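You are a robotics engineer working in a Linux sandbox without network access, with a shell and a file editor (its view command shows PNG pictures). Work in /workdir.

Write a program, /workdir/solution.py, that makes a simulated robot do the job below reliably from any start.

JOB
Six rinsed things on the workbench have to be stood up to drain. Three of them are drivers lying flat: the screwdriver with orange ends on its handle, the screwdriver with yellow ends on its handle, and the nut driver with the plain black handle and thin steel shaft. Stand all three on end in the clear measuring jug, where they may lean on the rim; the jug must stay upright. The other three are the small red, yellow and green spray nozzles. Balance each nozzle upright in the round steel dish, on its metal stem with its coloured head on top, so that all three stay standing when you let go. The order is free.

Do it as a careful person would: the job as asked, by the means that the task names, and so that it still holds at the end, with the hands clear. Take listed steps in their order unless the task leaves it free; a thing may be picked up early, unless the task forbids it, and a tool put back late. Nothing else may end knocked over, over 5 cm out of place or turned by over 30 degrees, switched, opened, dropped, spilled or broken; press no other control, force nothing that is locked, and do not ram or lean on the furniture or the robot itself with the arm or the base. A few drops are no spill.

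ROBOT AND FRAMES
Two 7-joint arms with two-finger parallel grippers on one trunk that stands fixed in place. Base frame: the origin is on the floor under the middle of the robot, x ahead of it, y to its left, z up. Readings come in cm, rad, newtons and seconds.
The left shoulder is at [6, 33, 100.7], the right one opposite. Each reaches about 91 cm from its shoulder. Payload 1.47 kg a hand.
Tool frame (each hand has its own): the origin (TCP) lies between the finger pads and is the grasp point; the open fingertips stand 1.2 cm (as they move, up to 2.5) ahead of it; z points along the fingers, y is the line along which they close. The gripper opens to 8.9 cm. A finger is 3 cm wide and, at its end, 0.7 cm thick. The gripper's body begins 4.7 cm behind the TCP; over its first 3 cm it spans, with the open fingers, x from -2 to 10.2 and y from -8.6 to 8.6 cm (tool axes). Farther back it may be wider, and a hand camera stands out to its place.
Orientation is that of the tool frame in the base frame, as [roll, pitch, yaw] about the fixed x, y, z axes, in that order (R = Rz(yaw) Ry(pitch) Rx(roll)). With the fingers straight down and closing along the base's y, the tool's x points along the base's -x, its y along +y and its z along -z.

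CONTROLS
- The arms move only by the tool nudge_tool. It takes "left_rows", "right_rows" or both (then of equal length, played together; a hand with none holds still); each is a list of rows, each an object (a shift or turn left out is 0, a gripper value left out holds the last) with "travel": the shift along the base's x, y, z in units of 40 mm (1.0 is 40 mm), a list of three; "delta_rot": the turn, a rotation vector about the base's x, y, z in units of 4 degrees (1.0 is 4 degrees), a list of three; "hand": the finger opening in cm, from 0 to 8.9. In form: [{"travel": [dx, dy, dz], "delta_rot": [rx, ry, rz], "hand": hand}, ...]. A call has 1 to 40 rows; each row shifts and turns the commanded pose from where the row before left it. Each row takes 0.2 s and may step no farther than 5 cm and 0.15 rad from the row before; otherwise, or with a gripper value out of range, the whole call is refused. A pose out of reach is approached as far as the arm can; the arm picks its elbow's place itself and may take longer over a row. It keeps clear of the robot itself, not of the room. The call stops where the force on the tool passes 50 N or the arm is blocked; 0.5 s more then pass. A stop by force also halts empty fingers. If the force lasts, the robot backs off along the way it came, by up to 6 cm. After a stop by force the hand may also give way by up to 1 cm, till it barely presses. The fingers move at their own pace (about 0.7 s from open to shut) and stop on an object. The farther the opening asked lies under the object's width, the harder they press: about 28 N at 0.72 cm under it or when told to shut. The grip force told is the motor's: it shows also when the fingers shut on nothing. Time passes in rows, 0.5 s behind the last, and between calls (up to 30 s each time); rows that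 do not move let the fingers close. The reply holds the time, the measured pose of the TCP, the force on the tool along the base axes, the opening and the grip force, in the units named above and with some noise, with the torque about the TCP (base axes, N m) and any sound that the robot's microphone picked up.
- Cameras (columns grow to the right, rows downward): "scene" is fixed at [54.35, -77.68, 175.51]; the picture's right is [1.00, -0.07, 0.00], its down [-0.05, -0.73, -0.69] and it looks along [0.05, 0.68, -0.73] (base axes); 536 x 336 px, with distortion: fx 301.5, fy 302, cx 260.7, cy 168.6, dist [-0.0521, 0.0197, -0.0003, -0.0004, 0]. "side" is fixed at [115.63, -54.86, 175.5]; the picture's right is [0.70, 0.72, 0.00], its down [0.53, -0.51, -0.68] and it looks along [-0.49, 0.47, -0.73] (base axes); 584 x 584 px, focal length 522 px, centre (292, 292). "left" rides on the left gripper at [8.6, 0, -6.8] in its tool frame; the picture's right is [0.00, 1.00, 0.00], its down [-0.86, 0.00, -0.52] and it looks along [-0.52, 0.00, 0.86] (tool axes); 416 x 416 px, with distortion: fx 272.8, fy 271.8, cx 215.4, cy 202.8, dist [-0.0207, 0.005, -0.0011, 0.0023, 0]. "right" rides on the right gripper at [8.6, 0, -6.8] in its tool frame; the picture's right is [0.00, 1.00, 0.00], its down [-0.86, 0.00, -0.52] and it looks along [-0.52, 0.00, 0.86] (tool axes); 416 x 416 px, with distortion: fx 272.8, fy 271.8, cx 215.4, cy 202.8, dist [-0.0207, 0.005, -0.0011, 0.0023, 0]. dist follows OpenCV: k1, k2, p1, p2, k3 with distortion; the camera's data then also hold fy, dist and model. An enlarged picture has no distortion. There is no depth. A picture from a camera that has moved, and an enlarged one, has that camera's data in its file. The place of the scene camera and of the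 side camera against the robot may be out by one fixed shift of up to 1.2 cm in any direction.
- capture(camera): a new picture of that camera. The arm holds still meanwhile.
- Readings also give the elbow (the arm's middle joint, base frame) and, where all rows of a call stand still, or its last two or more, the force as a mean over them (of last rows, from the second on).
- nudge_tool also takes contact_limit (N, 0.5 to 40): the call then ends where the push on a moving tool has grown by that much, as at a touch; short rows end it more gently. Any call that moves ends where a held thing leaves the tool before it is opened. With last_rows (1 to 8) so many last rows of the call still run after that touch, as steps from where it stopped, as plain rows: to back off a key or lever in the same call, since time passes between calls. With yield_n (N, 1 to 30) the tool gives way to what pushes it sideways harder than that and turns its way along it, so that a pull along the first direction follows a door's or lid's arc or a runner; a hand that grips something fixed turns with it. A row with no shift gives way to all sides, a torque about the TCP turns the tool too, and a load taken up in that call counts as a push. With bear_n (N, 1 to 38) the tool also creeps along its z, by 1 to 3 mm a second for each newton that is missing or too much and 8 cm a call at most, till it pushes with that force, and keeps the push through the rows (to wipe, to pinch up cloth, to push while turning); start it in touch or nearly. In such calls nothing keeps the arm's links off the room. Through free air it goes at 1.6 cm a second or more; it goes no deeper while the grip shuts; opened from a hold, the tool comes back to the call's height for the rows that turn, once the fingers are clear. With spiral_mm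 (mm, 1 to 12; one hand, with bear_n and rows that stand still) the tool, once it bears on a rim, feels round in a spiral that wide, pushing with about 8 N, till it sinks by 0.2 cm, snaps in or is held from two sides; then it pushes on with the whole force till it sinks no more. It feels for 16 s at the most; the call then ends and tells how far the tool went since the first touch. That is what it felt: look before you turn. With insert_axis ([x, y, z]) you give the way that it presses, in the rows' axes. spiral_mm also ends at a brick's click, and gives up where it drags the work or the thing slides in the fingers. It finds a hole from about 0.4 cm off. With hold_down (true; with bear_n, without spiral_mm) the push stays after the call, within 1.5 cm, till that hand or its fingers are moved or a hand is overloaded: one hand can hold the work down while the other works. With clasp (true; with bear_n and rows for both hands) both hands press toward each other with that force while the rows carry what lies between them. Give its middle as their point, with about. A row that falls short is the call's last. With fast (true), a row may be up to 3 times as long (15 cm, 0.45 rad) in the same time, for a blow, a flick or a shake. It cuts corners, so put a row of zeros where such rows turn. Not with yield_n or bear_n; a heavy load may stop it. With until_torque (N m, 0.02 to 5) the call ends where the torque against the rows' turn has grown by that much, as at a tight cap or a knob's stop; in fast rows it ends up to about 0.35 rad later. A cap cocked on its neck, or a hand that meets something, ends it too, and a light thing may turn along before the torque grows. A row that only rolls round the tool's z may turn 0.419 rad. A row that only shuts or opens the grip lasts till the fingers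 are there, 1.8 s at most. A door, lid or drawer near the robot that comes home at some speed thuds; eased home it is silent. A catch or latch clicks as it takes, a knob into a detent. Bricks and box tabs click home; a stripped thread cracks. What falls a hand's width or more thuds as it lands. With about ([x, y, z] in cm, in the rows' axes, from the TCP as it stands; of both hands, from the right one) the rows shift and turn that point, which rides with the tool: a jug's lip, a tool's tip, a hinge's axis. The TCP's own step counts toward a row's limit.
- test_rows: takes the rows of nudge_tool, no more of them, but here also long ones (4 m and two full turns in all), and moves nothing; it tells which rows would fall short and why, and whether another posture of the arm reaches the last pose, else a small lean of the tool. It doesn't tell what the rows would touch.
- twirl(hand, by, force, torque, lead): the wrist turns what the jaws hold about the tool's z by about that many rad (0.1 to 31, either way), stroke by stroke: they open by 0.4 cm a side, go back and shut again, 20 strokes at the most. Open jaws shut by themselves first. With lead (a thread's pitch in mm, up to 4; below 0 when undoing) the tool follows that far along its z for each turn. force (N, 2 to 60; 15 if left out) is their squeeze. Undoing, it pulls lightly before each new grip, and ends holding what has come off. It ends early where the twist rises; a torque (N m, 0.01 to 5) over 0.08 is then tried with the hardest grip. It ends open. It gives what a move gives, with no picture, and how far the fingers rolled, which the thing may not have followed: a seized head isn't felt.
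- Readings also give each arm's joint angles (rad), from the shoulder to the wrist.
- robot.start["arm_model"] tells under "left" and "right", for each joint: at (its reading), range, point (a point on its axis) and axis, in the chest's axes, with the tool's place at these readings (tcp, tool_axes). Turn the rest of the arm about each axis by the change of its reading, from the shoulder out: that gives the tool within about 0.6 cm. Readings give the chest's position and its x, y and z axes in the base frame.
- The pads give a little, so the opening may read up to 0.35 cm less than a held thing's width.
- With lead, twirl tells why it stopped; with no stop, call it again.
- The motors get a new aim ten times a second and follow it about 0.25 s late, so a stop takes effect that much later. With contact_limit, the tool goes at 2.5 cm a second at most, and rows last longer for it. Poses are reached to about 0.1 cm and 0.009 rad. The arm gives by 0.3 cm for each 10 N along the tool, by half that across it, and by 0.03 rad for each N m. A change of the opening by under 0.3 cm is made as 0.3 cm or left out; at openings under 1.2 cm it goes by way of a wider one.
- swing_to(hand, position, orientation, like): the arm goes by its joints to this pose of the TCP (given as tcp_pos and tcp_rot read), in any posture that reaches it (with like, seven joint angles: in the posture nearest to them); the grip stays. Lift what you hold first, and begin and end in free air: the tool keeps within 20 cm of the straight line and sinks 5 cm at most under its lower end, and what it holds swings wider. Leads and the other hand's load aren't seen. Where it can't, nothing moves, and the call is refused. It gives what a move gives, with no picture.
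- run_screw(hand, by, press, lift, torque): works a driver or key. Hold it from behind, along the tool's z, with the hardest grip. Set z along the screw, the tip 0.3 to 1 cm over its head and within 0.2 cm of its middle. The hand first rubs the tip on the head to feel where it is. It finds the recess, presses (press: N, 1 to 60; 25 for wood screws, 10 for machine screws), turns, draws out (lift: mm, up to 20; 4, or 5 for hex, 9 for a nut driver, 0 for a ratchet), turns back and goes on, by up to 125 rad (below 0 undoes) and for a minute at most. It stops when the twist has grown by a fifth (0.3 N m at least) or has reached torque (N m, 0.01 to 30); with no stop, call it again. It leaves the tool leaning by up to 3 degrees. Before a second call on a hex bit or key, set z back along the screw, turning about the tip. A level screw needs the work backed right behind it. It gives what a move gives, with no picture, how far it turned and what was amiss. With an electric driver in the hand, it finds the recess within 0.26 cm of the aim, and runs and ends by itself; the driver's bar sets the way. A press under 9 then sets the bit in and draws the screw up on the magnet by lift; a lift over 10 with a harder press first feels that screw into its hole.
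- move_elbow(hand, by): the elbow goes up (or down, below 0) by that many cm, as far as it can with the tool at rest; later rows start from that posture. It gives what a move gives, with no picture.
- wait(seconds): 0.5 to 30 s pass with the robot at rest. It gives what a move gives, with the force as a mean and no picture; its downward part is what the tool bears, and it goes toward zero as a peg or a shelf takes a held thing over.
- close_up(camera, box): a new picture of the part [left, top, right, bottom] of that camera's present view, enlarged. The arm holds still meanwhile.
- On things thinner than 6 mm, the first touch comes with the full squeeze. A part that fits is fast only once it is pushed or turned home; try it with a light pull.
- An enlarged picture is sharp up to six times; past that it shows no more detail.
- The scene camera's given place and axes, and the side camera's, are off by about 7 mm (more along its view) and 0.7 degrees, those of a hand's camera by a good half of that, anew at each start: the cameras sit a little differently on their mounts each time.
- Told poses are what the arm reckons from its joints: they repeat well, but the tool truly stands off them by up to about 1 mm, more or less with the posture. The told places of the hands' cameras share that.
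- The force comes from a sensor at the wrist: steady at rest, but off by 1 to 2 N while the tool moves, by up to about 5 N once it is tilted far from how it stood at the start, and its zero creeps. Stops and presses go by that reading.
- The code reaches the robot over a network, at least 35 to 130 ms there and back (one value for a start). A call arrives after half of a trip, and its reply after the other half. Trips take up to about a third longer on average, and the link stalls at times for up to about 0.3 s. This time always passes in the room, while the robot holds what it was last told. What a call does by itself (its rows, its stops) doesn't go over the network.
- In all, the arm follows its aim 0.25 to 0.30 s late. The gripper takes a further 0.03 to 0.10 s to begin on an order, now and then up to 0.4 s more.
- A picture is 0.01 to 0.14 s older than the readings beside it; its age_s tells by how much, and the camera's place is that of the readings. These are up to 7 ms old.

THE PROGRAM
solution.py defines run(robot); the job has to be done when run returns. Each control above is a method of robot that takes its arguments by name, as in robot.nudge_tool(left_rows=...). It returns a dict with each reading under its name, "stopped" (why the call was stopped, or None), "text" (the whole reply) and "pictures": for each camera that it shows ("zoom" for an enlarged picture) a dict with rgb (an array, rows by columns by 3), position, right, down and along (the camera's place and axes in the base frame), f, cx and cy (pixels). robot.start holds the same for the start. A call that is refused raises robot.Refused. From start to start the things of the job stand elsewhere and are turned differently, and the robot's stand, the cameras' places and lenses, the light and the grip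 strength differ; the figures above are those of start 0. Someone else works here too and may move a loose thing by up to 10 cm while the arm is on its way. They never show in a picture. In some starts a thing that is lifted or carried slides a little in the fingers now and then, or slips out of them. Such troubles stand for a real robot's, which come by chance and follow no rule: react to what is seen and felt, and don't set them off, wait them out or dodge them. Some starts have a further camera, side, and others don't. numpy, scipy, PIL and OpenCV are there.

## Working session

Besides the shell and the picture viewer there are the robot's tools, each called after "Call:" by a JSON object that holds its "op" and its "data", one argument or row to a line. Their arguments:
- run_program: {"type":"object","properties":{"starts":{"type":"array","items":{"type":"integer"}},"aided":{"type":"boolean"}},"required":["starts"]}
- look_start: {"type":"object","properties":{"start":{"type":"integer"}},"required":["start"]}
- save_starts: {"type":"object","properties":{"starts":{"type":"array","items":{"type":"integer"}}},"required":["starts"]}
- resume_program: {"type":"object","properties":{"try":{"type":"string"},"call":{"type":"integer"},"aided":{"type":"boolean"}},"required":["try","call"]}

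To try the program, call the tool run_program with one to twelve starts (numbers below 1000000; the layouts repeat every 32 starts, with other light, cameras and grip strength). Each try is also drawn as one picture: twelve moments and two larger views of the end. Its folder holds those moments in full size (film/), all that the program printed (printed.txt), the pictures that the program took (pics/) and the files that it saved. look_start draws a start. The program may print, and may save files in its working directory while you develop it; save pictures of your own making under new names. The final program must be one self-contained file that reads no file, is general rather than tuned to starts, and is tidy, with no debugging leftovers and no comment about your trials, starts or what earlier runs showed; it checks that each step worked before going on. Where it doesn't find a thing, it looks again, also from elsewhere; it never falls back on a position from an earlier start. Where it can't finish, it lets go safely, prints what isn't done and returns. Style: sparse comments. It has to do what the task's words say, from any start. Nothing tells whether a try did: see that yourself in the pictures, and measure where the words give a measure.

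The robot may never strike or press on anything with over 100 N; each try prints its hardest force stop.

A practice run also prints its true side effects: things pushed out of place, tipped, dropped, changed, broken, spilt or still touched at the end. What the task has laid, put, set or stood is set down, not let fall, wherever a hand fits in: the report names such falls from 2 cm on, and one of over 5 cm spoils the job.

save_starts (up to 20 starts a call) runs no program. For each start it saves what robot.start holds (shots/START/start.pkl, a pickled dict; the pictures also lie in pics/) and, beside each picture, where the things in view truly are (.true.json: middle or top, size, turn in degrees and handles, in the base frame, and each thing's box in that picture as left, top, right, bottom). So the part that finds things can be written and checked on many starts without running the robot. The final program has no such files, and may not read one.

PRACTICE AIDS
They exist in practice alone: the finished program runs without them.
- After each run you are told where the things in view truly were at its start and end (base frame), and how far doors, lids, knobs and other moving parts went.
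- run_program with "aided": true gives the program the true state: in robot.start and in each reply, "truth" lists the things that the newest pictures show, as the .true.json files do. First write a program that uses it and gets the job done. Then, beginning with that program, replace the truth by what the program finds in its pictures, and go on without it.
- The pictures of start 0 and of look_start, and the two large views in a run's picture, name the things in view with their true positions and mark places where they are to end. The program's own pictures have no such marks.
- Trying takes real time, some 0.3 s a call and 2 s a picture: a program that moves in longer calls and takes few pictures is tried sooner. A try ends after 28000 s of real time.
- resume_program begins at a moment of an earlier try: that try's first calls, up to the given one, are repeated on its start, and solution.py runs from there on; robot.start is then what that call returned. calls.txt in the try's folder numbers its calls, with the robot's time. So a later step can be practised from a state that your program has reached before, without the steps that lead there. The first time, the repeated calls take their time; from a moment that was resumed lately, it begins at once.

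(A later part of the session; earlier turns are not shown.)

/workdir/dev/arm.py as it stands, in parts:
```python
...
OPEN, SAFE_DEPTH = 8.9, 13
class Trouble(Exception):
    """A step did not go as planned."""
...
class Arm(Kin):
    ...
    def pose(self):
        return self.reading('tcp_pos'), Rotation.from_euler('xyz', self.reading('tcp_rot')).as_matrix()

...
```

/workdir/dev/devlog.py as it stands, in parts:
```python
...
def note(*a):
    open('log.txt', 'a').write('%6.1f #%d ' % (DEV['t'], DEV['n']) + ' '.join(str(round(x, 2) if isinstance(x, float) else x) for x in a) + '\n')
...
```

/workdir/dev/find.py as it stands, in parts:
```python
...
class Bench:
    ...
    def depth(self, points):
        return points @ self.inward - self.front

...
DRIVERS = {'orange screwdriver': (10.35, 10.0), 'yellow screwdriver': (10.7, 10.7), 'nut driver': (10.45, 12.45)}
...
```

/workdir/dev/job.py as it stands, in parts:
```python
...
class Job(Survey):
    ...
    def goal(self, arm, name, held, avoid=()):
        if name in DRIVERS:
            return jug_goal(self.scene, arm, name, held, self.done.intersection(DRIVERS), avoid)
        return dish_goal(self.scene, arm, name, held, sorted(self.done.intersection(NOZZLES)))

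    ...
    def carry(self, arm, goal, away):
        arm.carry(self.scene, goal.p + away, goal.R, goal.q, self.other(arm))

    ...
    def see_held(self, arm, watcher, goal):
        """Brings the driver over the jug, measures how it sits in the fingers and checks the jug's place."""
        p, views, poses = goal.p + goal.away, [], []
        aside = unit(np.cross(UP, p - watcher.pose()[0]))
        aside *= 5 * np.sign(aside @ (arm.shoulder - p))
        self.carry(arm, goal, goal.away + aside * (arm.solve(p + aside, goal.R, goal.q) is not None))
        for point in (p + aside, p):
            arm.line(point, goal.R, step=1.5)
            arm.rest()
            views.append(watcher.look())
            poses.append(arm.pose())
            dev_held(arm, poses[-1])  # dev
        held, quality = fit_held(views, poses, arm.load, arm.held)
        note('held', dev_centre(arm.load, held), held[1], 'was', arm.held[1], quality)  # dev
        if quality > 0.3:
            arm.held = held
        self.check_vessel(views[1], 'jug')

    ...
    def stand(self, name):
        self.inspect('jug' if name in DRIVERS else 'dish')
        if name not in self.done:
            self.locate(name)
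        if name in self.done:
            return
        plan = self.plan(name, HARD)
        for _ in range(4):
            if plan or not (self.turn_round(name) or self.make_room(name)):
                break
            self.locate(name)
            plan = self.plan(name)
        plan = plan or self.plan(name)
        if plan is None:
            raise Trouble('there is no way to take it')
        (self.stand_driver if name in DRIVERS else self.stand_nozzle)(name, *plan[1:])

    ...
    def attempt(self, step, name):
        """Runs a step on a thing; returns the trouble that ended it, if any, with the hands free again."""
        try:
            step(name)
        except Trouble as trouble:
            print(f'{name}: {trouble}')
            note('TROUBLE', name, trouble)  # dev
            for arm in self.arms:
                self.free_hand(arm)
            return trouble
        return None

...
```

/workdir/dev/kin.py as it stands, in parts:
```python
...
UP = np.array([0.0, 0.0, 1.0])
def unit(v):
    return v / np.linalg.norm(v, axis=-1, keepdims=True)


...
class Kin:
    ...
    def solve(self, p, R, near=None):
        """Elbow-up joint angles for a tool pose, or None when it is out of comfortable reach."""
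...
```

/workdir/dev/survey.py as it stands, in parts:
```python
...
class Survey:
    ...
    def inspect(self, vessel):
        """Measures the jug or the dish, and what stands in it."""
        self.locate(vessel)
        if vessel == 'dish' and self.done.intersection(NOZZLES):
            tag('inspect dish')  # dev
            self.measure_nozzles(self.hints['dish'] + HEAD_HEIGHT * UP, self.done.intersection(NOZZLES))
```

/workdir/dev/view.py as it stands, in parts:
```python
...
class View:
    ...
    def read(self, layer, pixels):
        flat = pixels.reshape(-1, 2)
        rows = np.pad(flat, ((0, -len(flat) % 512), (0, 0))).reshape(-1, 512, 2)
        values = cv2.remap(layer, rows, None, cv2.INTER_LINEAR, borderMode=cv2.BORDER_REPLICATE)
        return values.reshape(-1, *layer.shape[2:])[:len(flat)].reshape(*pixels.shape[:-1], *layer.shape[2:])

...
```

```bash
cd /workdir; awk '/ 564.1 #258/{on=1} on' runs/021_start120/log.txt | grep -v " wait " | grep -vE "off|route|saw|head " | cut -c1-150 | head -100
```

```text
 564.1 #258    HELD spray nozzle [-0.28 -0.09  2.08] tilt 1
 564.1 #258 dish [ 75.73 -14.45] 0.558209 0.55818915
 566.6 #259   r nudge [ 72.95 -15.73  92.  ] w 2.17 g 27.5 F [-0.1 -0.1 -1.5] T [ 8. -3.  0.]  
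 566.6 #259    HELD spray nozzle [-0.35 -0.06  2.02] tilt 1
 567.7 #260    HELD spray nozzle [-0.31 -0.07  1.96] tilt 1
 573.3 #261   r nudge [ 72.94 -15.7   90.91] w 2.17 g 28.0 F [ 0.   0.3 -0.9] T [ 2. -3.  0.] stopped in row 25 (right hand): the force on the tool ch
 573.3 #261    HELD spray nozzle [ 1.9  -0.09  2.95] tilt 180
 573.3 #261    HELD spray nozzle [-0.26 -0.07  1.96] tilt 1
 574.4 #262    HELD spray nozzle [ 1.9  -0.09  2.95] tilt 180
 574.4 #262    HELD spray nozzle [-0.26 -0.07  1.96] tilt 1
 574.4 #262 touch True [-0.03  0.02  0.02]
 575.4 #263   r nudge [ 72.94 -15.7   90.91] w 3.19 g 0.0 F [-0.2  0.4 -1.1] T [ 1. -4. -1.]  
 575.4 #263    TRUE spray nozzle [ 73.  -15.2  88.9] 6.0 0
 578.8 #265   r nudge [ 72.98 -15.81  96.98] w 3.19 g 0.1 F [ 0.2  0.3 -1.7] T [ 5. -1.  1.]  
 578.8 #265 == locate dish
 582.1 #266   r nudge [ 69.98 -14.74 115.17] w 3.19 g 0.1 F [ 0.2  0.3 -1.3] T [-4. -5. -2.]  
 583.3 #267   r nudge [ 69.98 -14.73 115.14] w 8.89 g 0.0 F [ 0.1  0.1 -1.4] T [-1. -6.  0.]  
 584.4 #269 == inspect dish
 586.6 #270   r nudge [ 69.71  -9.32 107.17] w 8.89 g 0.0 F [-0.3  0.3 -1.1] T [-3. -9. -1.]  
 589.6 #273   r nudge [ 69.99 -21.64 106.65] w 8.89 g 0.2 F [ 0.1  0.2 -1.5] T [-2. -5. -1.]  
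 590.6 #275 nozzle yellow nozzle 2.43 [-0. -0. -1.]
 590.6 #275 nozzle green nozzle 2.18 [-0. -0. -1.]
 590.6 #275 == locate red nozzle
 593.2 #276   r nudge [ 67.73  -6.12 104.67] w 8.89 g 0.1 F [-0.2  0.3 -1.7] T [ -4. -12.  -1.]  
 596.2 #279   r nudge [ 67.63 -20.03 104.62] w 8.89 g 0.2 F [ 0.   0.2 -1.4] T [-2. -8.  0.]  
 597.2 #281 nozzle red nozzle 0.79 [0. 0. 1.]
 597.2 #281 == turn red nozzle
 597.2 #281 turn plan turning_move [ 70.4  -30.29  89.05] [-0.07  0.42 -0.91]
 597.2 #281 == take red nozzle [ 73.21 -13.87  91.57] [ 0.18  0.74 -0.64] q [-0.07  0.61  0.19  1.36  0.85  1.05 -1.66]
 605.8 #282   r nudge [ 67.65 -20.09 104.65] w 3.34 g 0.0 F [ 0.1  0.5 -1.3] T [-7. -6. -2.]  
 609.2 #283   r nudge [ 73.2  -13.81  99.65] w 3.34 g 0.0 F [-0.3  0.3 -1.9] T [19. -9. -4.]  
 610.3 #285 shift [ 0.  0. 10.]
 610.3 #285 TROUBLE red nozzle the red nozzle was not where it had been
 613.2 #286   r nudge [ 73.19 -13.88 107.6 ] w 3.34 g 0.1 F [ 0.1  0.1 -1.8] T [19. -5.  0.]  
 613.2 #286 == locate dish
 616.7 #287   r nudge [ 70.11 -14.77 115.28] w 3.34 g 0.0 F [-0.1  0.  -1.6] T [  1. -10.   0.]  
 618.1 #288   r nudge [ 70.14 -14.76 115.18] w 8.85 g 0.0 F [ 0.3  0.5 -1.7] T [-6. -5. -2.]  
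 619.1 #290 == inspect dish
 621.2 #291   r nudge [ 69.57  -9.22 107.14] w 8.85 g 0.0 F [-0.1  0.5 -1.4] T [-6. -8.  0.]  
 624.2 #294   r nudge [ 70.   -21.61 106.68] w 8.85 g 0.0 F [ 0.3  0.6 -1.3] T [-8. -2. -4.]  
 625.2 #296 nozzle yellow nozzle 2.46 [-0. -0. -1.]
 625.2 #296 nozzle green nozzle 2.2 [-0. -0. -1.]
 625.2 #296 == locate red nozzle
 627.5 #297   r nudge [ 67.71  -6.   104.72] w 8.85 g 0.0 F [ 0.2  0.3 -1.4] T [-5. -5. -2.]  
 630.5 #300   r nudge [ 67.64 -19.93 104.63] w 8.85 g 0.1 F [ 0.5  0.3 -1.5] T [-3. -1. -2.]  
 631.5 #302 nozzle red nozzle 0.81 [0. 0. 1.]
 631.5 #302 == turn red nozzle
 631.5 #302 turn plan turning_move [ 70.4  -30.29  89.05] [-0.07  0.42 -0.91]
 631.5 #302 == take red nozzle [ 73.22 -13.8   91.57] [ 0.18  0.75 -0.64] q [-0.07  0.61  0.19  1.35  0.85  1.05 -1.66]
 637.8 #303   r nudge [ 67.66 -19.93 104.63] w 3.46 g 0.1 F [ 0.1  0.5 -1.4] T [-7. -5. -3.]  
 641.4 #304   r nudge [ 73.24 -13.82  99.6 ] w 3.46 g 0.0 F [ 0.   0.1 -1.5] T [16. -5.  0.]  
 642.4 #306 shift [ 0.  0. 10.]
 644.9 #307   r nudge [ 73.23 -13.74  95.06] w 3.46 g 0.0 F [ 0.5  0.2 -1. ] T [9. 2. 5.]  
 648.3 #308   r nudge [ 73.21 -13.83  91.55] w 3.46 g 0.0 F [ 0.3  0.2 -1.1] T [11.  1.  4.]  
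 649.3 #309   r nudge [ 73.28 -13.78  91.73] w 1.1 g 27.8 F [1.1 1.1 1.6] T [16. -1.  2.]  
 649.3 #309    TRUE spray nozzle [ 73.5 -12.9  89. ] -119.0 178
 649.3 #309    TRUE spray nozzle [ 74.3 -17.4  88.3] 160.0 73
 650.4 #310    TRUE spray nozzle [ 74.2 -17.4  88.3] 161.0 74
 650.4 #310 expect [-1.56  0.    2.43] [ 0.77  0.   -0.64]
 650.4 #310 low path 42 top 98.86 depth 14.39
 660.3 #311   r nudge [ 70.46 -30.27  91.23] w 1.1 g 28.6 F [ 0.   0.2 -1.8] T [7. 2. 0.]  
 660.3 #311    HELD spray nozzle [-1.48  0.03  2.51] tilt 104
 661.3 #312   r nudge [ 70.33 -30.26  90.9 ] w 1.1 g 28.2 F [ 0.2  0.1 -1.5] T [7. 3. 1.]  
 661.3 #312    HELD spray nozzle [-1.57  0.    2.51] tilt 104
 662.3 #313   r nudge [ 70.46 -30.36  90.24] w 1.1 g 27.8 F [-0.1  0.  -1.9] T [9. 0. 0.]  
 662.3 #313    HELD spray nozzle [-1.57 -0.04  2.53] tilt 105
 663.3 #314    HELD spray nozzle [-1.56 -0.04  2.52] tilt 105
 669.5 #315   r nudge [ 70.48 -30.36  88.99] w 1.1 g 28.0 F [ 0.2  0.4 -1. ] T [3. 3. 2.] stopped in row 28 (right hand): the force on the tool change
 669.5 #315    HELD spray nozzle [-1.58  0.05  2.51] tilt 105
 670.5 #316    HELD spray nozzle [-1.58  0.05  2.52] tilt 105
 670.5 #316 touch True [ 0.08 -0.07 -0.05]
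 671.7 #317   r nudge [ 70.48 -30.36  88.99] w 2.09 g 0.1 F [ 0.   0.1 -1. ] T [4. 2. 1.]  
 671.7 #317    TRUE spray nozzle [ 70.1 -28.5  86.9] -37.0 73
 675.0 #319   r nudge [ 70.44 -30.35  96.01] w 2.09 g 0.0 F [ 0.5  0.4 -1.5] T [4. 9. 3.]  
 675.0 #319 == locate red nozzle
 679.0 #320   r nudge [ 64.1  -19.95 103.88] w 2.09 g 0.0 F [ 0.2 -0.1 -1.9] T [ 1. -8.  1.]  
 680.2 #321   r nudge [ 64.2  -19.9  103.91] w 8.89 g 0.0 F [ 0.3  0.2 -1.5] T [-3. -4.  0.]  
 683.0 #324   r nudge [ 64.02 -34.05 103.89] w 8.89 g 0.0 F [-0.1  0.1 -1.5] T [-2. -9. -1.]  
 684.1 #326 stem -81.87 22.17
 684.1 #326 nozzle red nozzle 1.08 [ 0.14 -0.95 -0.29]
 684.1 #326 == take red nozzle [ 69.85 -27.76  89.25] [ 0.04 -0.31 -0.95] q [ 0.23  0.62 -0.06  1.18 -0.29  1.36 -1.47]
 688.3 #327   r nudge [ 64.04 -34.04 103.89] w 4.6 g 0.1 F [-0.2  0.3 -1.4] T [ -4. -10.  -1.]  
 692.3 #328   r nudge [ 69.91 -27.75  97.3 ] w 4.6 g 0.1 F [ 0.   0.1 -1.2] T [-7. -1.  2.]  
 693.4 #330 shift [-0.01  0.    0.  ]
 695.9 #331   r nudge [ 69.8  -27.74  92.79] w 4.6 g 0.0 F [ 0.2  0.3 -1.3] T [-10.   2.   0.]  
 699.5 #332   r nudge [ 69.85 -27.75  89.16] w 4.6 g 0.2 F [ 0.5  0.2 -1.6] T [-12.   5.  -2.]  
 700.7 #333   r nudge [ 69.85 -27.73  89.17] w 2.13 g 28.4 F [ 0.1  0.2 -1. ] T [-7.  2.  0.]  
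 700.7 #333    TRUE spray nozzle [ 70.  -28.5  86.9] -38.0 73
 701.8 #334 expect [-0.22 -0.    2.38] [-0.82 -0.    0.57]
 701.8 #334 == carry red nozzle 5.7 [ 0.71  0.41 -0.57] [-0.32  0.62  0.62  1.82 -0.41 -0.11 -0.06]
 701.8 #334 low path 26 top 97.61 depth 12.25
 709.2 #335   r nudge [ 75.85 -12.53  94.59] w 2.13 g 28.1 F [-0.1  0.2 -1.3] T [  7. -14.  -3.]  
 709.2 #335    HELD spray nozzle [-0.18 -0.08  2.5 ] tilt 1
 710.2 #336    HELD spray nozzle [-0.2  -0.08  2.52] tilt 1
 710.2 #337    HELD spray nozzle [-0.2  -0.08  2.52] tilt 1
 710.2 #337 dish [ 75.84 -14.38] 0.3116603 0.31048888
 712.6 #338   r nudge [ 75.86 -12.57  91.83] w 2.13 g 28.2 F [ 0.   0.1 -1.3] T [  5. -10.  -1.]  
 712.6 #338    HELD spray nozzle [-0.25 -0.03  2.5 ] tilt 2
 713.6 #339    HELD spray nozzle [-0.17 -0.03  2.44] tilt 2
 720.1 #340   r nudge [ 75.86 -12.57  90.56] w 2.13 g 27.6 F [ 0.3  0.4 -0.4] T [  7. -13.  -2.] stopped in row 30 (right hand): the force on the tool
```

```bash
cd /workdir; for s in 122 120; do awk '/== take nut driver/{on=1} /== take yellow scr/{on=0} on' runs/021_start$s/log.txt | grep -vE "off|route|saw|head | wait " | cut -c1-150 | head -52 | tail -42; echo; done; for r in runs/019* runs/021*; do echo $r $(grep -E '== carry (nut|orange|yellow scr)' $r/log.txt | awk '{print $5}' | tr '\n' ' '); done
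```

```text
 230.6 #94 jug [ 69.12  15.44 279.57] 0.4706815 0.4714818
 230.6 #94 == carry nut driver 1.13 [ 0.94 -0.28  0.19] [ 0.43  0.02  0.06  2.17  0.26 -0.82 -0.39]
 230.6 #94 low path 38 top 128.37 depth 15.65
 240.4 #95   l nudge [ 57.15  10.14 128.35] w 3.34 g 27.9 F [-5.3  2.3 -1.1] T [  6.  17. -10.]  
 240.4 #95    HELD nut driver [-6.23  0.1   1.03] tilt 96
 241.2 #96   l nudge [ 57.29  10.09 128.27] w 3.34 g 27.5 F [-5.2  2.3 -1.2] T [  6.  18. -11.]  
 241.2 #96    HELD nut driver [-6.26  0.12  1.07] tilt 96
 242.2 #97    HELD nut driver [-6.23  0.08  1.08] tilt 96
 243.3 #98    HELD nut driver [-6.23  0.08  1.08] tilt 96
 243.3 #99    HELD nut driver [-6.23  0.08  1.08] tilt 96
 244.8 #100   l nudge [ 62.19  10.21 128.41] w 3.34 g 27.3 F [-4.9  2.  -1.1] T [  4.  15. -10.]  
 244.8 #100    HELD nut driver [-6.27  0.14  1.04] tilt 96
 245.8 #101    HELD nut driver [-6.22  0.03  1.08] tilt 96
 246.8 #102    HELD nut driver [-6.22  0.03  1.08] tilt 96
 246.8 #103    HELD nut driver [-6.22  0.03  1.08] tilt 96
 246.8 #103 held [-6.72  0.    1.41] [-1.    0.   -0.05] was [-1.   -0.   -0.09] 0.8034991
 246.8 #103 jug [ 69.2   15.43 280.22] 0.42593765 0.42577714
 249.2 #104   l nudge [ 61.74  10.24 128.97] w 3.34 g 28.1 F [-5.1  2.2 -1. ] T [ 2. 14. -9.]  
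 249.2 #104    HELD nut driver [-6.29  0.08  1.  ] tilt 94
 257.8 #105   l nudge [ 62.96  11.44 114.92] w 3.34 g 28.0 F [-5.1  2.3 -1.1] T [  4.  14. -11.]  
 257.8 #105    HELD nut driver [-6.23  0.06  0.99] tilt 94
 264.2 #106   l nudge [ 63.77  12.25 105.41] w 3.23 g 28.2 F [-5.   1.9  0.5] T [ 4. 15. -8.] stopped in row 28 (left hand): the force on the tool cha
 264.2 #106    HELD nut driver [-6.24  0.04  1.08] tilt 93
 269.6 #107   l nudge [ 61.6   10.29 128.92] w 3.23 g 27.3 F [-5.1  2.2 -1. ] T [  6.  15. -12.]  
 269.6 #107    HELD nut driver [-6.24  0.06  1.05] tilt 93
 269.6 #107 == carry nut driver 1.13 [ 0.95 -0.28  0.15] [ 0.44 -0.02  0.06  2.17  0.31 -0.76 -0.44]
 269.6 #107 low path 5 top 128.92 depth -3.58
 272.6 #108   l nudge [ 56.69  10.06 128.94] w 3.23 g 28.1 F [-5.4  2.3 -1.2] T [  4.  13. -12.]  
 272.6 #108    HELD nut driver [-6.27 -0.01  1.05] tilt 93
 273.4 #109   l nudge [ 56.77   9.97 128.91] w 3.23 g 28.2 F [-5.2  2.3 -1.1] T [  5.  14. -12.]  
 273.4 #109    HELD nut driver [-6.21  0.06  1.04] tilt 93
 274.4 #110    HELD nut driver [-6.22  0.07  1.04] tilt 93
 275.5 #111    HELD nut driver [-6.22  0.07  1.04] tilt 93
 275.5 #112    HELD nut driver [-6.22  0.07  1.04] tilt 93
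 276.9 #113   l nudge [ 61.75  10.26 128.96] w 3.23 g 27.9 F [-5.2  2.5 -1.2] T [  4.  13. -14.]  
 276.9 #113    HELD nut driver [-6.27  0.07  0.99] tilt 93
 278.0 #114    HELD nut driver [-6.25  0.05  1.02] tilt 93
 279.0 #115    HELD nut driver [-6.25  0.06  1.01] tilt 93
 279.0 #116    HELD nut driver [-6.25  0.06  1.01] tilt 93
 279.0 #116 held [-6.71  0.    1.44] [-1.    0.   -0.05] was [-1.    0.   -0.05] 0.8502151
 279.0 #116 jug [ 69.26  15.45 278.67] 0.44048077 0.44038972
 282.4 #117   l nudge [ 65.51  24.05 128.92] w 3.23 g 27.8 F [-5.1  2.3 -0.8] T [  9.  16. -14.]  

 227.2 #93 jug [ 76.86   2.54 172.89] 0.5538556 0.5520996
 227.2 #93 == carry nut driver 1.08 [ 0.92 -0.4   0.  ] [ 0.14  0.38  0.02  1.52 -0.69 -0.4   0.83]
 227.2 #93 low path 39 top 128.7 depth 17.2
 237.5 #94   l nudge [ 72.04  12.75 128.66] w 3.19 g 28.2 F [ 0.4  2.2 -3.4] T [-12. -30. -33.]  
 237.5 #94    HELD nut driver [-6.66 -0.07  1.93] tilt 95
 238.3 #95   l nudge [ 72.05  12.75 128.71] w 3.19 g 27.8 F [ 0.4  2.3 -3.7] T [-13. -35. -35.]  
 238.3 #95    HELD nut driver [-6.64 -0.05  1.98] tilt 95
 239.3 #96    HELD nut driver [-6.64 -0.03  1.98] tilt 95
 240.3 #97    HELD nut driver [-6.64 -0.03  1.98] tilt 95
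 240.3 #98    HELD nut driver [-6.64 -0.03  1.98] tilt 95
 241.9 #99   l nudge [ 76.9   11.2  128.69] w 3.19 g 27.8 F [ 0.3  2.1 -3.5] T [-14. -32. -33.]  
 241.9 #99    HELD nut driver [-6.61 -0.06  1.92] tilt 95
 243.0 #100    HELD nut driver [-6.59 -0.1   1.88] tilt 95
 244.0 #101    HELD nut driver [-6.6  -0.1   1.88] tilt 95
 244.0 #102    HELD nut driver [-6.6  -0.1   1.88] tilt 95
 244.0 #102 held [-6.66  0.    2.43] [-1.  -0.   0.1] was [-1.   -0.    0.05] 0.7818732
 244.0 #102 jug [ 76.83   2.52 173.54] 0.5396767 0.54318357
 250.0 #103   l nudge [ 67.6    0.13 129.11] w 3.19 g 27.5 F [ 0.8  2.4 -3.3] T [-11. -27. -38.]  
 250.0 #103    HELD nut driver [-6.67 -0.07  1.9 ] tilt 95
 258.6 #104   l nudge [ 69.12   1.04 115.14] w 3.19 g 27.9 F [ 0.7  2.4 -3.3] T [-13. -29. -36.]  
 258.6 #104    HELD nut driver [-6.7  -0.05  1.88] tilt 95
 265.0 #105   l nudge [ 70.24   1.55 105.8 ] w 3.19 g 28.1 F [ 1.   2.2 -3.4] T [-14. -35. -34.] stopped in row 28 (left hand): the force on the tool 
 265.0 #105    TRUE cross screwdriver [78.8  1.  96.5] 161.0 74
 265.0 #105    TRUE measuring jug [75.3  3.1 93.2] 177.0 0
 265.0 #105    HELD nut driver [-6.68 -0.08  1.93] tilt 95
 270.4 #106   l nudge [ 67.57   0.36 129.09] w 3.19 g 28.0 F [ 0.8  2.5 -3.3] T [-12. -29. -40.]  
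 270.4 #106    HELD nut driver [-6.66 -0.03  1.93] tilt 95
 270.4 #106 == carry nut driver 1.09 [ 0.92 -0.39  0.05] [ 0.57  0.22  0.03  1.78  0.41 -0.51 -0.52]
 270.4 #106 low path 5 top 129.14 depth 7.58
 273.5 #107   l nudge [ 62.52   0.43 129.1 ] w 3.19 g 27.6 F [ 0.8  2.2 -4. ] T [-14. -38. -36.]  
 273.5 #107    HELD nut driver [-6.66 -0.01  2.  ] tilt 95
 274.4 #108   l nudge [ 62.66   0.45 129.14] w 3.19 g 27.5 F [ 0.7  2.4 -3.6] T [-13. -32. -36.]  
 274.4 #108    HELD nut driver [-6.71 -0.01  1.91] tilt 95
 275.5 #109    HELD nut driver [-6.66 -0.07  1.91] tilt 95
 276.5 #110    HELD nut driver [-6.66 -0.07  1.91] tilt 95
 276.5 #111    HELD nut driver [-6.66 -0.07  1.91] tilt 95
 278.0 #112   l nudge [ 67.59   0.24 129.2 ] w 3.15 g 28.1 F [ 0.5  2.1 -3.8] T [-14. -35. -33.]  
 278.0 #112    HELD nut driver [-6.66  0.01  1.68] tilt 94
 279.1 #113    HELD nut driver [-6.73 -0.08  1.66] tilt 94
 280.1 #114    HELD nut driver [-6.72 -0.08  1.66] tilt 94
 280.1 #115    HELD nut driver [-6.72 -0.08  1.66] tilt 94
 280.1 #115 held [-6.98  0.    2.13] [-0.99 -0.    0.1 ] was [-1.  -0.   0.1] 0.8081192

runs/019_start106 orange nut yellow
runs/019_start107 yellow yellow nut orange
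runs/019_start108 orange orange yellow nut
runs/019_start109 nut yellow orange
runs/019_start110 orange nut yellow
runs/019_start111 orange nut yellow
runs/019_start112 orange yellow nut
runs/019_start113 orange nut yellow
runs/019_start114 nut orange orange yellow
runs/019_start115 yellow nut orange
runs/019_start116 yellow nut orange
runs/019_start117 orange orange yellow nut
runs/021_start105 yellow nut orange
runs/021_start109 nut yellow orange
runs/021_start117 orange yellow nut nut
runs/021_start118 orange nut yellow
runs/021_start119 yellow nut orange
runs/021_start120 orange nut nut yellow
runs/021_start121 orange nut yellow
runs/021_start122 orange nut nut yellow
```

```bash
cd /workdir/dev; python build.py final; awk 'length>120' ../solution.py | wc -l; awk 'length>120 {print FILENAME":"FNR": "length}' kin.py view.py find.py scene.py arm.py plan.py survey.py job.py | tr '\n' ' '; wc ../solution.py; python build.py; grep -c . ../solution.py; for r in ../runs/01[5-9]* ../runs/021*; do grep -H -E 'TROUBLE (nut|orange|yellow scr)' $r/log.txt | cut -c1-130; done
```

```text
1649 lines
33
find.py:147: 130 find.py:186: 127 find.py:267: 122 find.py:288: 121 find.py:292: 126 find.py:305: 123 find.py:322: 133 find.py:350: 128 scene.py:69: 121 arm.py:82: 124 arm.py:152: 126 arm.py:170: 136 plan.py:21: 122 plan.py:71: 128 plan.py:82: 127 plan.py:111: 123 plan.py:126: 124 plan.py:129: 125 plan.py:185: 124 plan.py:189: 128 plan.py:194: 133 plan.py:201: 123 plan.py:206: 135 survey.py:46: 128 survey.py:73: 128 survey.py:74: 125 survey.py:82: 125 survey.py:121: 126 survey.py:173: 122 survey.py:199: 124 job.py:48: 121 job.py:50: 126 job.py:135: 127  1649 10571 83842 ../solution.py
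1724 lines
1445
../runs/015_start66/log.txt: 223.4 #89 TROUBLE orange screwdriver the jug was not where it had been
../runs/015_start70/log.txt: 251.3 #99 TROUBLE yellow screwdriver the fingers met something on the way down
../runs/015_start70/log.txt: 279.0 #115 TROUBLE yellow screwdriver the yellow screwdriver was not where it had been
../runs/015_start74/log.txt: 360.8 #149 TROUBLE yellow screwdriver the grip missed
../runs/015_start76/log.txt: 128.2 #46 TROUBLE yellow screwdriver the jug was not where it had been
../runs/015_start81/log.txt: 248.7 #103 TROUBLE yellow screwdriver it slipped out of the fingers
../runs/015_start81/log.txt: 372.4 #162 TROUBLE nut driver the jug was not where it had been
../runs/015_start81/log.txt: 403.9 #179 TROUBLE nut driver the nut driver was not where it had been
../runs/015_start81/log.txt: 663.5 #327 TROUBLE nut driver it slipped out of the fingers
../runs/015_start86/log.txt: 237.9 #98 TROUBLE nut driver the nut driver was not where it had been
../runs/015_start86/log.txt: 377.9 #155 TROUBLE nut driver it was not found
../runs/015_start86/log.txt: 667.0 #318 TROUBLE nut driver the jug was not where it had been
../runs/015_start86/log.txt: 787.6 #375 TROUBLE nut driver it was not found
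../runs/015_start88/log.txt: 142.0 #51 TROUBLE orange screwdriver the orange screwdriver was not where it had been
../runs/015_start88/log.txt: 181.3 #68 TROUBLE orange screwdriver the orange screwdriver was not where it had been
../runs/015_start88/log.txt: 217.7 #85 TROUBLE nut driver the nut driver was not where it had been
../runs/018_start104/log.txt: 338.4 #135 TROUBLE yellow screwdriver the yellow screwdriver was not where it had been
../runs/018_start104/log.txt: 382.0 #155 TROUBLE yellow screwdriver the grip missed
../runs/018_start35/log.txt: 373.8 #153 TROUBLE yellow screwdriver it slipped out of the fingers
../runs/019_start107/log.txt: 133.7 #50 TROUBLE yellow screwdriver the grip missed
../runs/019_start107/log.txt: 274.1 #111 TROUBLE yellow screwdriver the jug was not where it had been
../runs/019_start107/log.txt: 548.2 #230 TROUBLE orange screwdriver it slipped out of the fingers
../runs/019_start108/log.txt: 195.2 #79 TROUBLE orange screwdriver the jug was not where it had been
../runs/019_start108/log.txt: 465.0 #198 TROUBLE nut driver the fingers met something on the way down
../runs/019_start108/log.txt: 475.3 #200 TROUBLE nut driver the robot refused: it found no way there; nothing moved
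../runs/019_start109/log.txt: 126.5 #48 TROUBLE nut driver the fingers met something on the way down
../runs/019_start111/log.txt: 136.0 #50 TROUBLE orange screwdriver the grip missed
../runs/019_start115/log.txt: 236.2 #93 TROUBLE nut driver the fingers met something on the way down
../runs/019_start117/log.txt: 137.3 #50 TROUBLE orange screwdriver the grip missed
../runs/019_start117/log.txt: 193.8 #74 TROUBLE orange screwdriver it slipped out of the fingers
../runs/021_start117/log.txt: 321.4 #133 TROUBLE nut driver it slipped out of the fingers
```

```bash
cd /workdir; for r in runs/01[5-9]* runs/021*; do grep -B3 -A6 -H -E 'TROUBLE (nut|orange|yellow scr).*slipped' $r/log.txt | grep -E 'stopped|left the|TRUE|TROUBLE|== ' | sed -E 's/runs.//; s/.log.txt//; s/ F \[.*(stopped)/ STOP/' | cut -c1-150; done
```

```text
015_start81- 248.7 #103   l nudge [62.4  29.91 94.11] w 0.0 g 21.4 STOP in row 6 (left hand): the held thing left the tool; the commanded pose is now 
015_start81: 248.7 #103 TROUBLE yellow screwdriver it slipped out of the fingers
015_start81- 248.7 #103 == locate jug
015_start81- 251.6 #104    TRUE flat screwdriver [69.7 30.6 87.5] 5.0 0
015_start81- 663.5 #327   l nudge [73.99 42.58 96.49] w 0.0 g 22.7 STOP in row 8 (left hand): the held thing left the tool; the commanded pose is now 
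015_start81: 663.5 #327 TROUBLE nut driver it slipped out of the fingers
015_start81- 663.5 #327 == locate jug
015_start81- 668.0 #328    TRUE nut driver [67.4 46.4 87.5] 151.0 22
018_start35- 373.8 #153   l nudge [ 63.81  22.91 101.44] w 0.0 g 20.0 STOP in row 21 (left hand): the held thing left the tool; the commanded pose is 
018_start35- 373.8 #153    TRUE flat screwdriver [68.1 31.6 86.8] 28.0 168
018_start35: 373.8 #153 TROUBLE yellow screwdriver it slipped out of the fingers
018_start35- 376.6 #154    TRUE flat screwdriver [68.3 31.3 86.8] 33.0 157
018_start35- 376.6 #154 == locate jug
019_start107- 548.2 #230   l nudge [66.96 28.92 96.81] w 0.24 g 2.7 STOP in row 8 (left hand): the held thing left the tool; the commanded pose is now
019_start107- 548.2 #230    TRUE cross screwdriver [74.7 23.6 87.5] 30.0 58
019_start107- 548.2 #230    TRUE flat screwdriver [81.5  9.2 96.9] 166.0 98
019_start107: 548.2 #230 TROUBLE orange screwdriver it slipped out of the fingers
019_start107- 551.0 #231    TRUE cross screwdriver [75.4 22.2 87.5] 32.0 0
019_start107- 551.0 #231 == locate jug
019_start117- 193.8 #74   l nudge [ 60.94  13.98 103.81] w 0.0 g 18.2 STOP in row 14 (left hand): the held thing left the tool; the commanded pose is 
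019_start117- 193.8 #74    TRUE cross screwdriver [63.8 12.4 87.3] 17.0 97
019_start117: 193.8 #74 TROUBLE orange screwdriver it slipped out of the fingers
019_start117- 196.7 #75    TRUE cross screwdriver [63.8 12.4 87.2] 17.0 101
019_start117- 196.7 #75 == locate jug
021_start117- 321.4 #133   l nudge [ 67.27  35.97 100.02] w 0.0 g 17.8 STOP in row 13 (left hand): the held thing left the tool; the commanded pose is
021_start117- 321.4 #133    TRUE nut driver [64.2 40.5 87.2] -147.0 101
021_start117: 321.4 #133 TROUBLE nut driver it slipped out of the fingers
021_start117- 324.3 #134 == locate jug
```

```bash
cd /workdir/dev; cat > /tmp/ed.py <<'EOF'
def sub(f, a, b):
    s = open(f).read()
    assert s.count(a) == 1, (f, s.count(a), a)
    open(f, 'w').write(s.replace(a, b))
EOF
cat > /tmp/e1.py <<'EOF'
import sys; sys.path.insert(0,'/tmp')
from ed import sub
sub('job.py', """        aside = unit(np.cross(UP, p - watcher.pose()[0]))
        aside *= 5 * np.sign(aside @ (arm.shoulder - p))
        self.carry(arm, goal, goal.away + aside * (arm.solve(p + aside, goal.R, goal.q) is not None))
""", """        asides = [way * unit(np.cross(UP, p - watcher.pose()[0])) for way in (5, -5)]
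        aside = min(asides, key=lambda aside: (arm.solve(p + 1.3 * aside, goal.R, goal.q) is None,
                                               abs(self.scene.bench.depth(p + aside) - SAFE_DEPTH)))
        self.carry(arm, goal, goal.away + aside * (arm.solve(p + aside, goal.R, goal.q) is not None))
""")
sub('job.py', """        self.inspect('jug' if name in DRIVERS else 'dish')
        if name not in self.done:
""", """        stood = set(self.done)
        self.inspect('jug' if name in DRIVERS else 'dish')
        if stood - self.done:
            raise Trouble('another thing has fallen over and goes first')
        if name not in self.done:
""")
sub('job.py', """        except Trouble as trouble:
            print(f'{name}: {trouble}')
""", """        except Exception as trouble:
            print(f'{name}: {trouble}')
            note(__import__('traceback').format_exc()) if not isinstance(trouble, Trouble) else None  # dev
""")
sub('job.py', """    except Trouble as trouble:
        print(f'Stopped: {trouble}')
""", """    except Exception as trouble:
        print(f'Stopped: {trouble}')
        note(__import__('traceback').format_exc())  # dev
""")
EOF
python /tmp/e1.py; for f in find scene arm plan survey job; do awk -v f=$f 'length>120 && !/# dev$/ {print f":"FNR": "$0}' $f.py; done
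```

```text
find:147:     """For each kind, the best fitting lying driver (near a pose, if given) as (neck x, neck y, yaw to the tip), and its score."""
find:186:         return (0.4 * shaft + 0.1 * socket + 0.3 * neck - 0.2 * beyond + 0.2 * hole + 0.3 * np.clip(tint / 0.04, -1, 1).mean(1)
find:267:     """Necks and axes of drivers in the jug, given as (foot x, foot y from its middle, bearing of the rest on the rim)."""
find:288:         inner, outer = (np.concatenate([end + (1.65 + off) * round_end, flanks + (handle_radius(behind) + off) * out], 1)
find:292:         left, middle, right = (view.at(view.grey, necks + np.linspace(tip - 6, tip - 1.2, 7)[:, None] * axes + off * side) + 5
find:305:     stands = np.array([stand for stand in itertools.product(steps, steps, range(0, 360, 4)) if np.hypot(*stand[:2]) < 4.6])
find:322:     masks = (cv2.morphologyEx(mask, cv2.MORPH_CLOSE, cv2.getStructuringElement(cv2.MORPH_ELLIPSE, (size, size))) for size in (3, 21))
find:350:         light = np.log([[view.at(view.grey, stem + way * off * side) + 5 for off in (0.15, 0.28, 0.4, 0.8)] for way in (1, -1)])
scene:69:                 gaps.append(np.hypot(np.maximum(out, 0), np.maximum(up, 0)) + np.minimum(np.maximum(out, up), 0) - radii)
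arm:82:         poses = [(at + share * (p - at), cv2.Rodrigues(share * spin)[0] @ now) for share in np.arange(1, count + 1) / count]
arm:152:         """Paths (points, turns, pace) for the load to (p, R), as low as there is room; those safest for a slip come first."""
arm:170:             steps = np.maximum(np.linalg.norm(np.diff(points, axis=0), axis=1) / 2.2, (turns[1:] * turns[:-1].inv()).magnitude() / 0.08)
plan:21:     return np.array([-UP, across, np.cross(-UP, across)]).T @ np.array([held[1], [0, 1, 0], np.cross(held[1], [0, 1, 0])])
plan:71:                 grips.append(Grip(cost + 0.5 * rank ** 2 + 3 * ramp(gap, 1.15, 0.3) + 2 * ramp(bite, 0.6, 0.25), p, R, opening))
plan:82:     """Grips across a lying thing from options (cost, distance behind its origin, pitch toward its foot, roll, camera side)."""
plan:111:     """Where the tool stands the held driver in the jug: foot near the middle, handle at the rim, apart from the others."""
plan:126:             options.append((cost + abs(swerve) / 50, floor + foot * heading(lean) - R @ (held[0] + tip * held[1]), R, away))
plan:129:         return min(clearance(scene, hand, p, R, away / 2, [name]), clearance(scene, opened, p + UP, R, -6 * R[:, 2], [name]),
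plan:185:         return clear_grips(scene, name, [(abs(swerve) / 60 + (tilt < 45), origin + 2.8 * UP, tilted(natural + swerve, tilt))
plan:189:                                          for behind in (DRIVERS[name][0] - 6.3, 1.6) for pitch in (0, -10, 10, -20, 20, -30, 30)
plan:194:         poses.append((np.interp(off, [10, 25, 65, 85], [0, 1.5, 3, 1.5]) + abs(shift) + abs(tilt) / 20, origin + shift * R[:, 0], R))
plan:201:     height, slope = (AXIS_HEIGHT, 0) if name in DRIVERS else (HEAD_HEIGHT, 90) if standing else (LYING_HEIGHT, LYING_SLOPE)
plan:206:         inside = bench.depth(balls[:, :3]).min() > 1.8 and np.abs(balls[:, :3] @ bench.across - np.mean(span)).max() < np.ptp(span) / 2
survey:46:                 arm.swing(arm.solve(np.array([x, y * arm.side, 128.0]), tilted(azimuth * arm.side, tilt)) if spot else arm.home)
survey:73:         pairs = [(a, b) for a, b in itertools.combinations(views, 2) if a.mount is b.mount and 12 < distance(a.eye, b.eye) < 36]
survey:74:         top, quality = max(filter(None, (fit_top(a, b, bench, 4) for a, b in pairs)), key=lambda fit: fit[1], default=(0, 0))
survey:82:             tops = [head[2] - HEAD_HEIGHT for head in heads.values() if -0.9 < head[2] - HEAD_HEIGHT - scene.bench.top < 1.3]
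survey:121:         """Enters the sought thing, and what is new or has moved, into the scene; returns the names of what is surely seen."""
survey:173:                 heads.append((abs(size - 0.95) + 0.3 * (1 + ray[2]) + ramp(scene.bench.depth(place), 23, 26), place, ray))
survey:199:         if view is None or name not in self.record([view], self.nearby(hint), name) or distance(self.hints[name], hint) > 5:
job:48:             self.insist(quality > 0.42 and abs(shift @ axis) < 1.6 and abs(np.cross(shift, axis)[2]) < 0.6, name, origin)
job:50:         shifts = [level(view.eye + ray * (origin[2] - view.eye[2]) / ray[2] - origin) for _, _, ray in self.heads(view, name)]
job:135:         return not self.plan(name) and any(self.turn_round(other) for other in sorted(gaps, key=gaps.get) if gaps[other] < 3.5)
```

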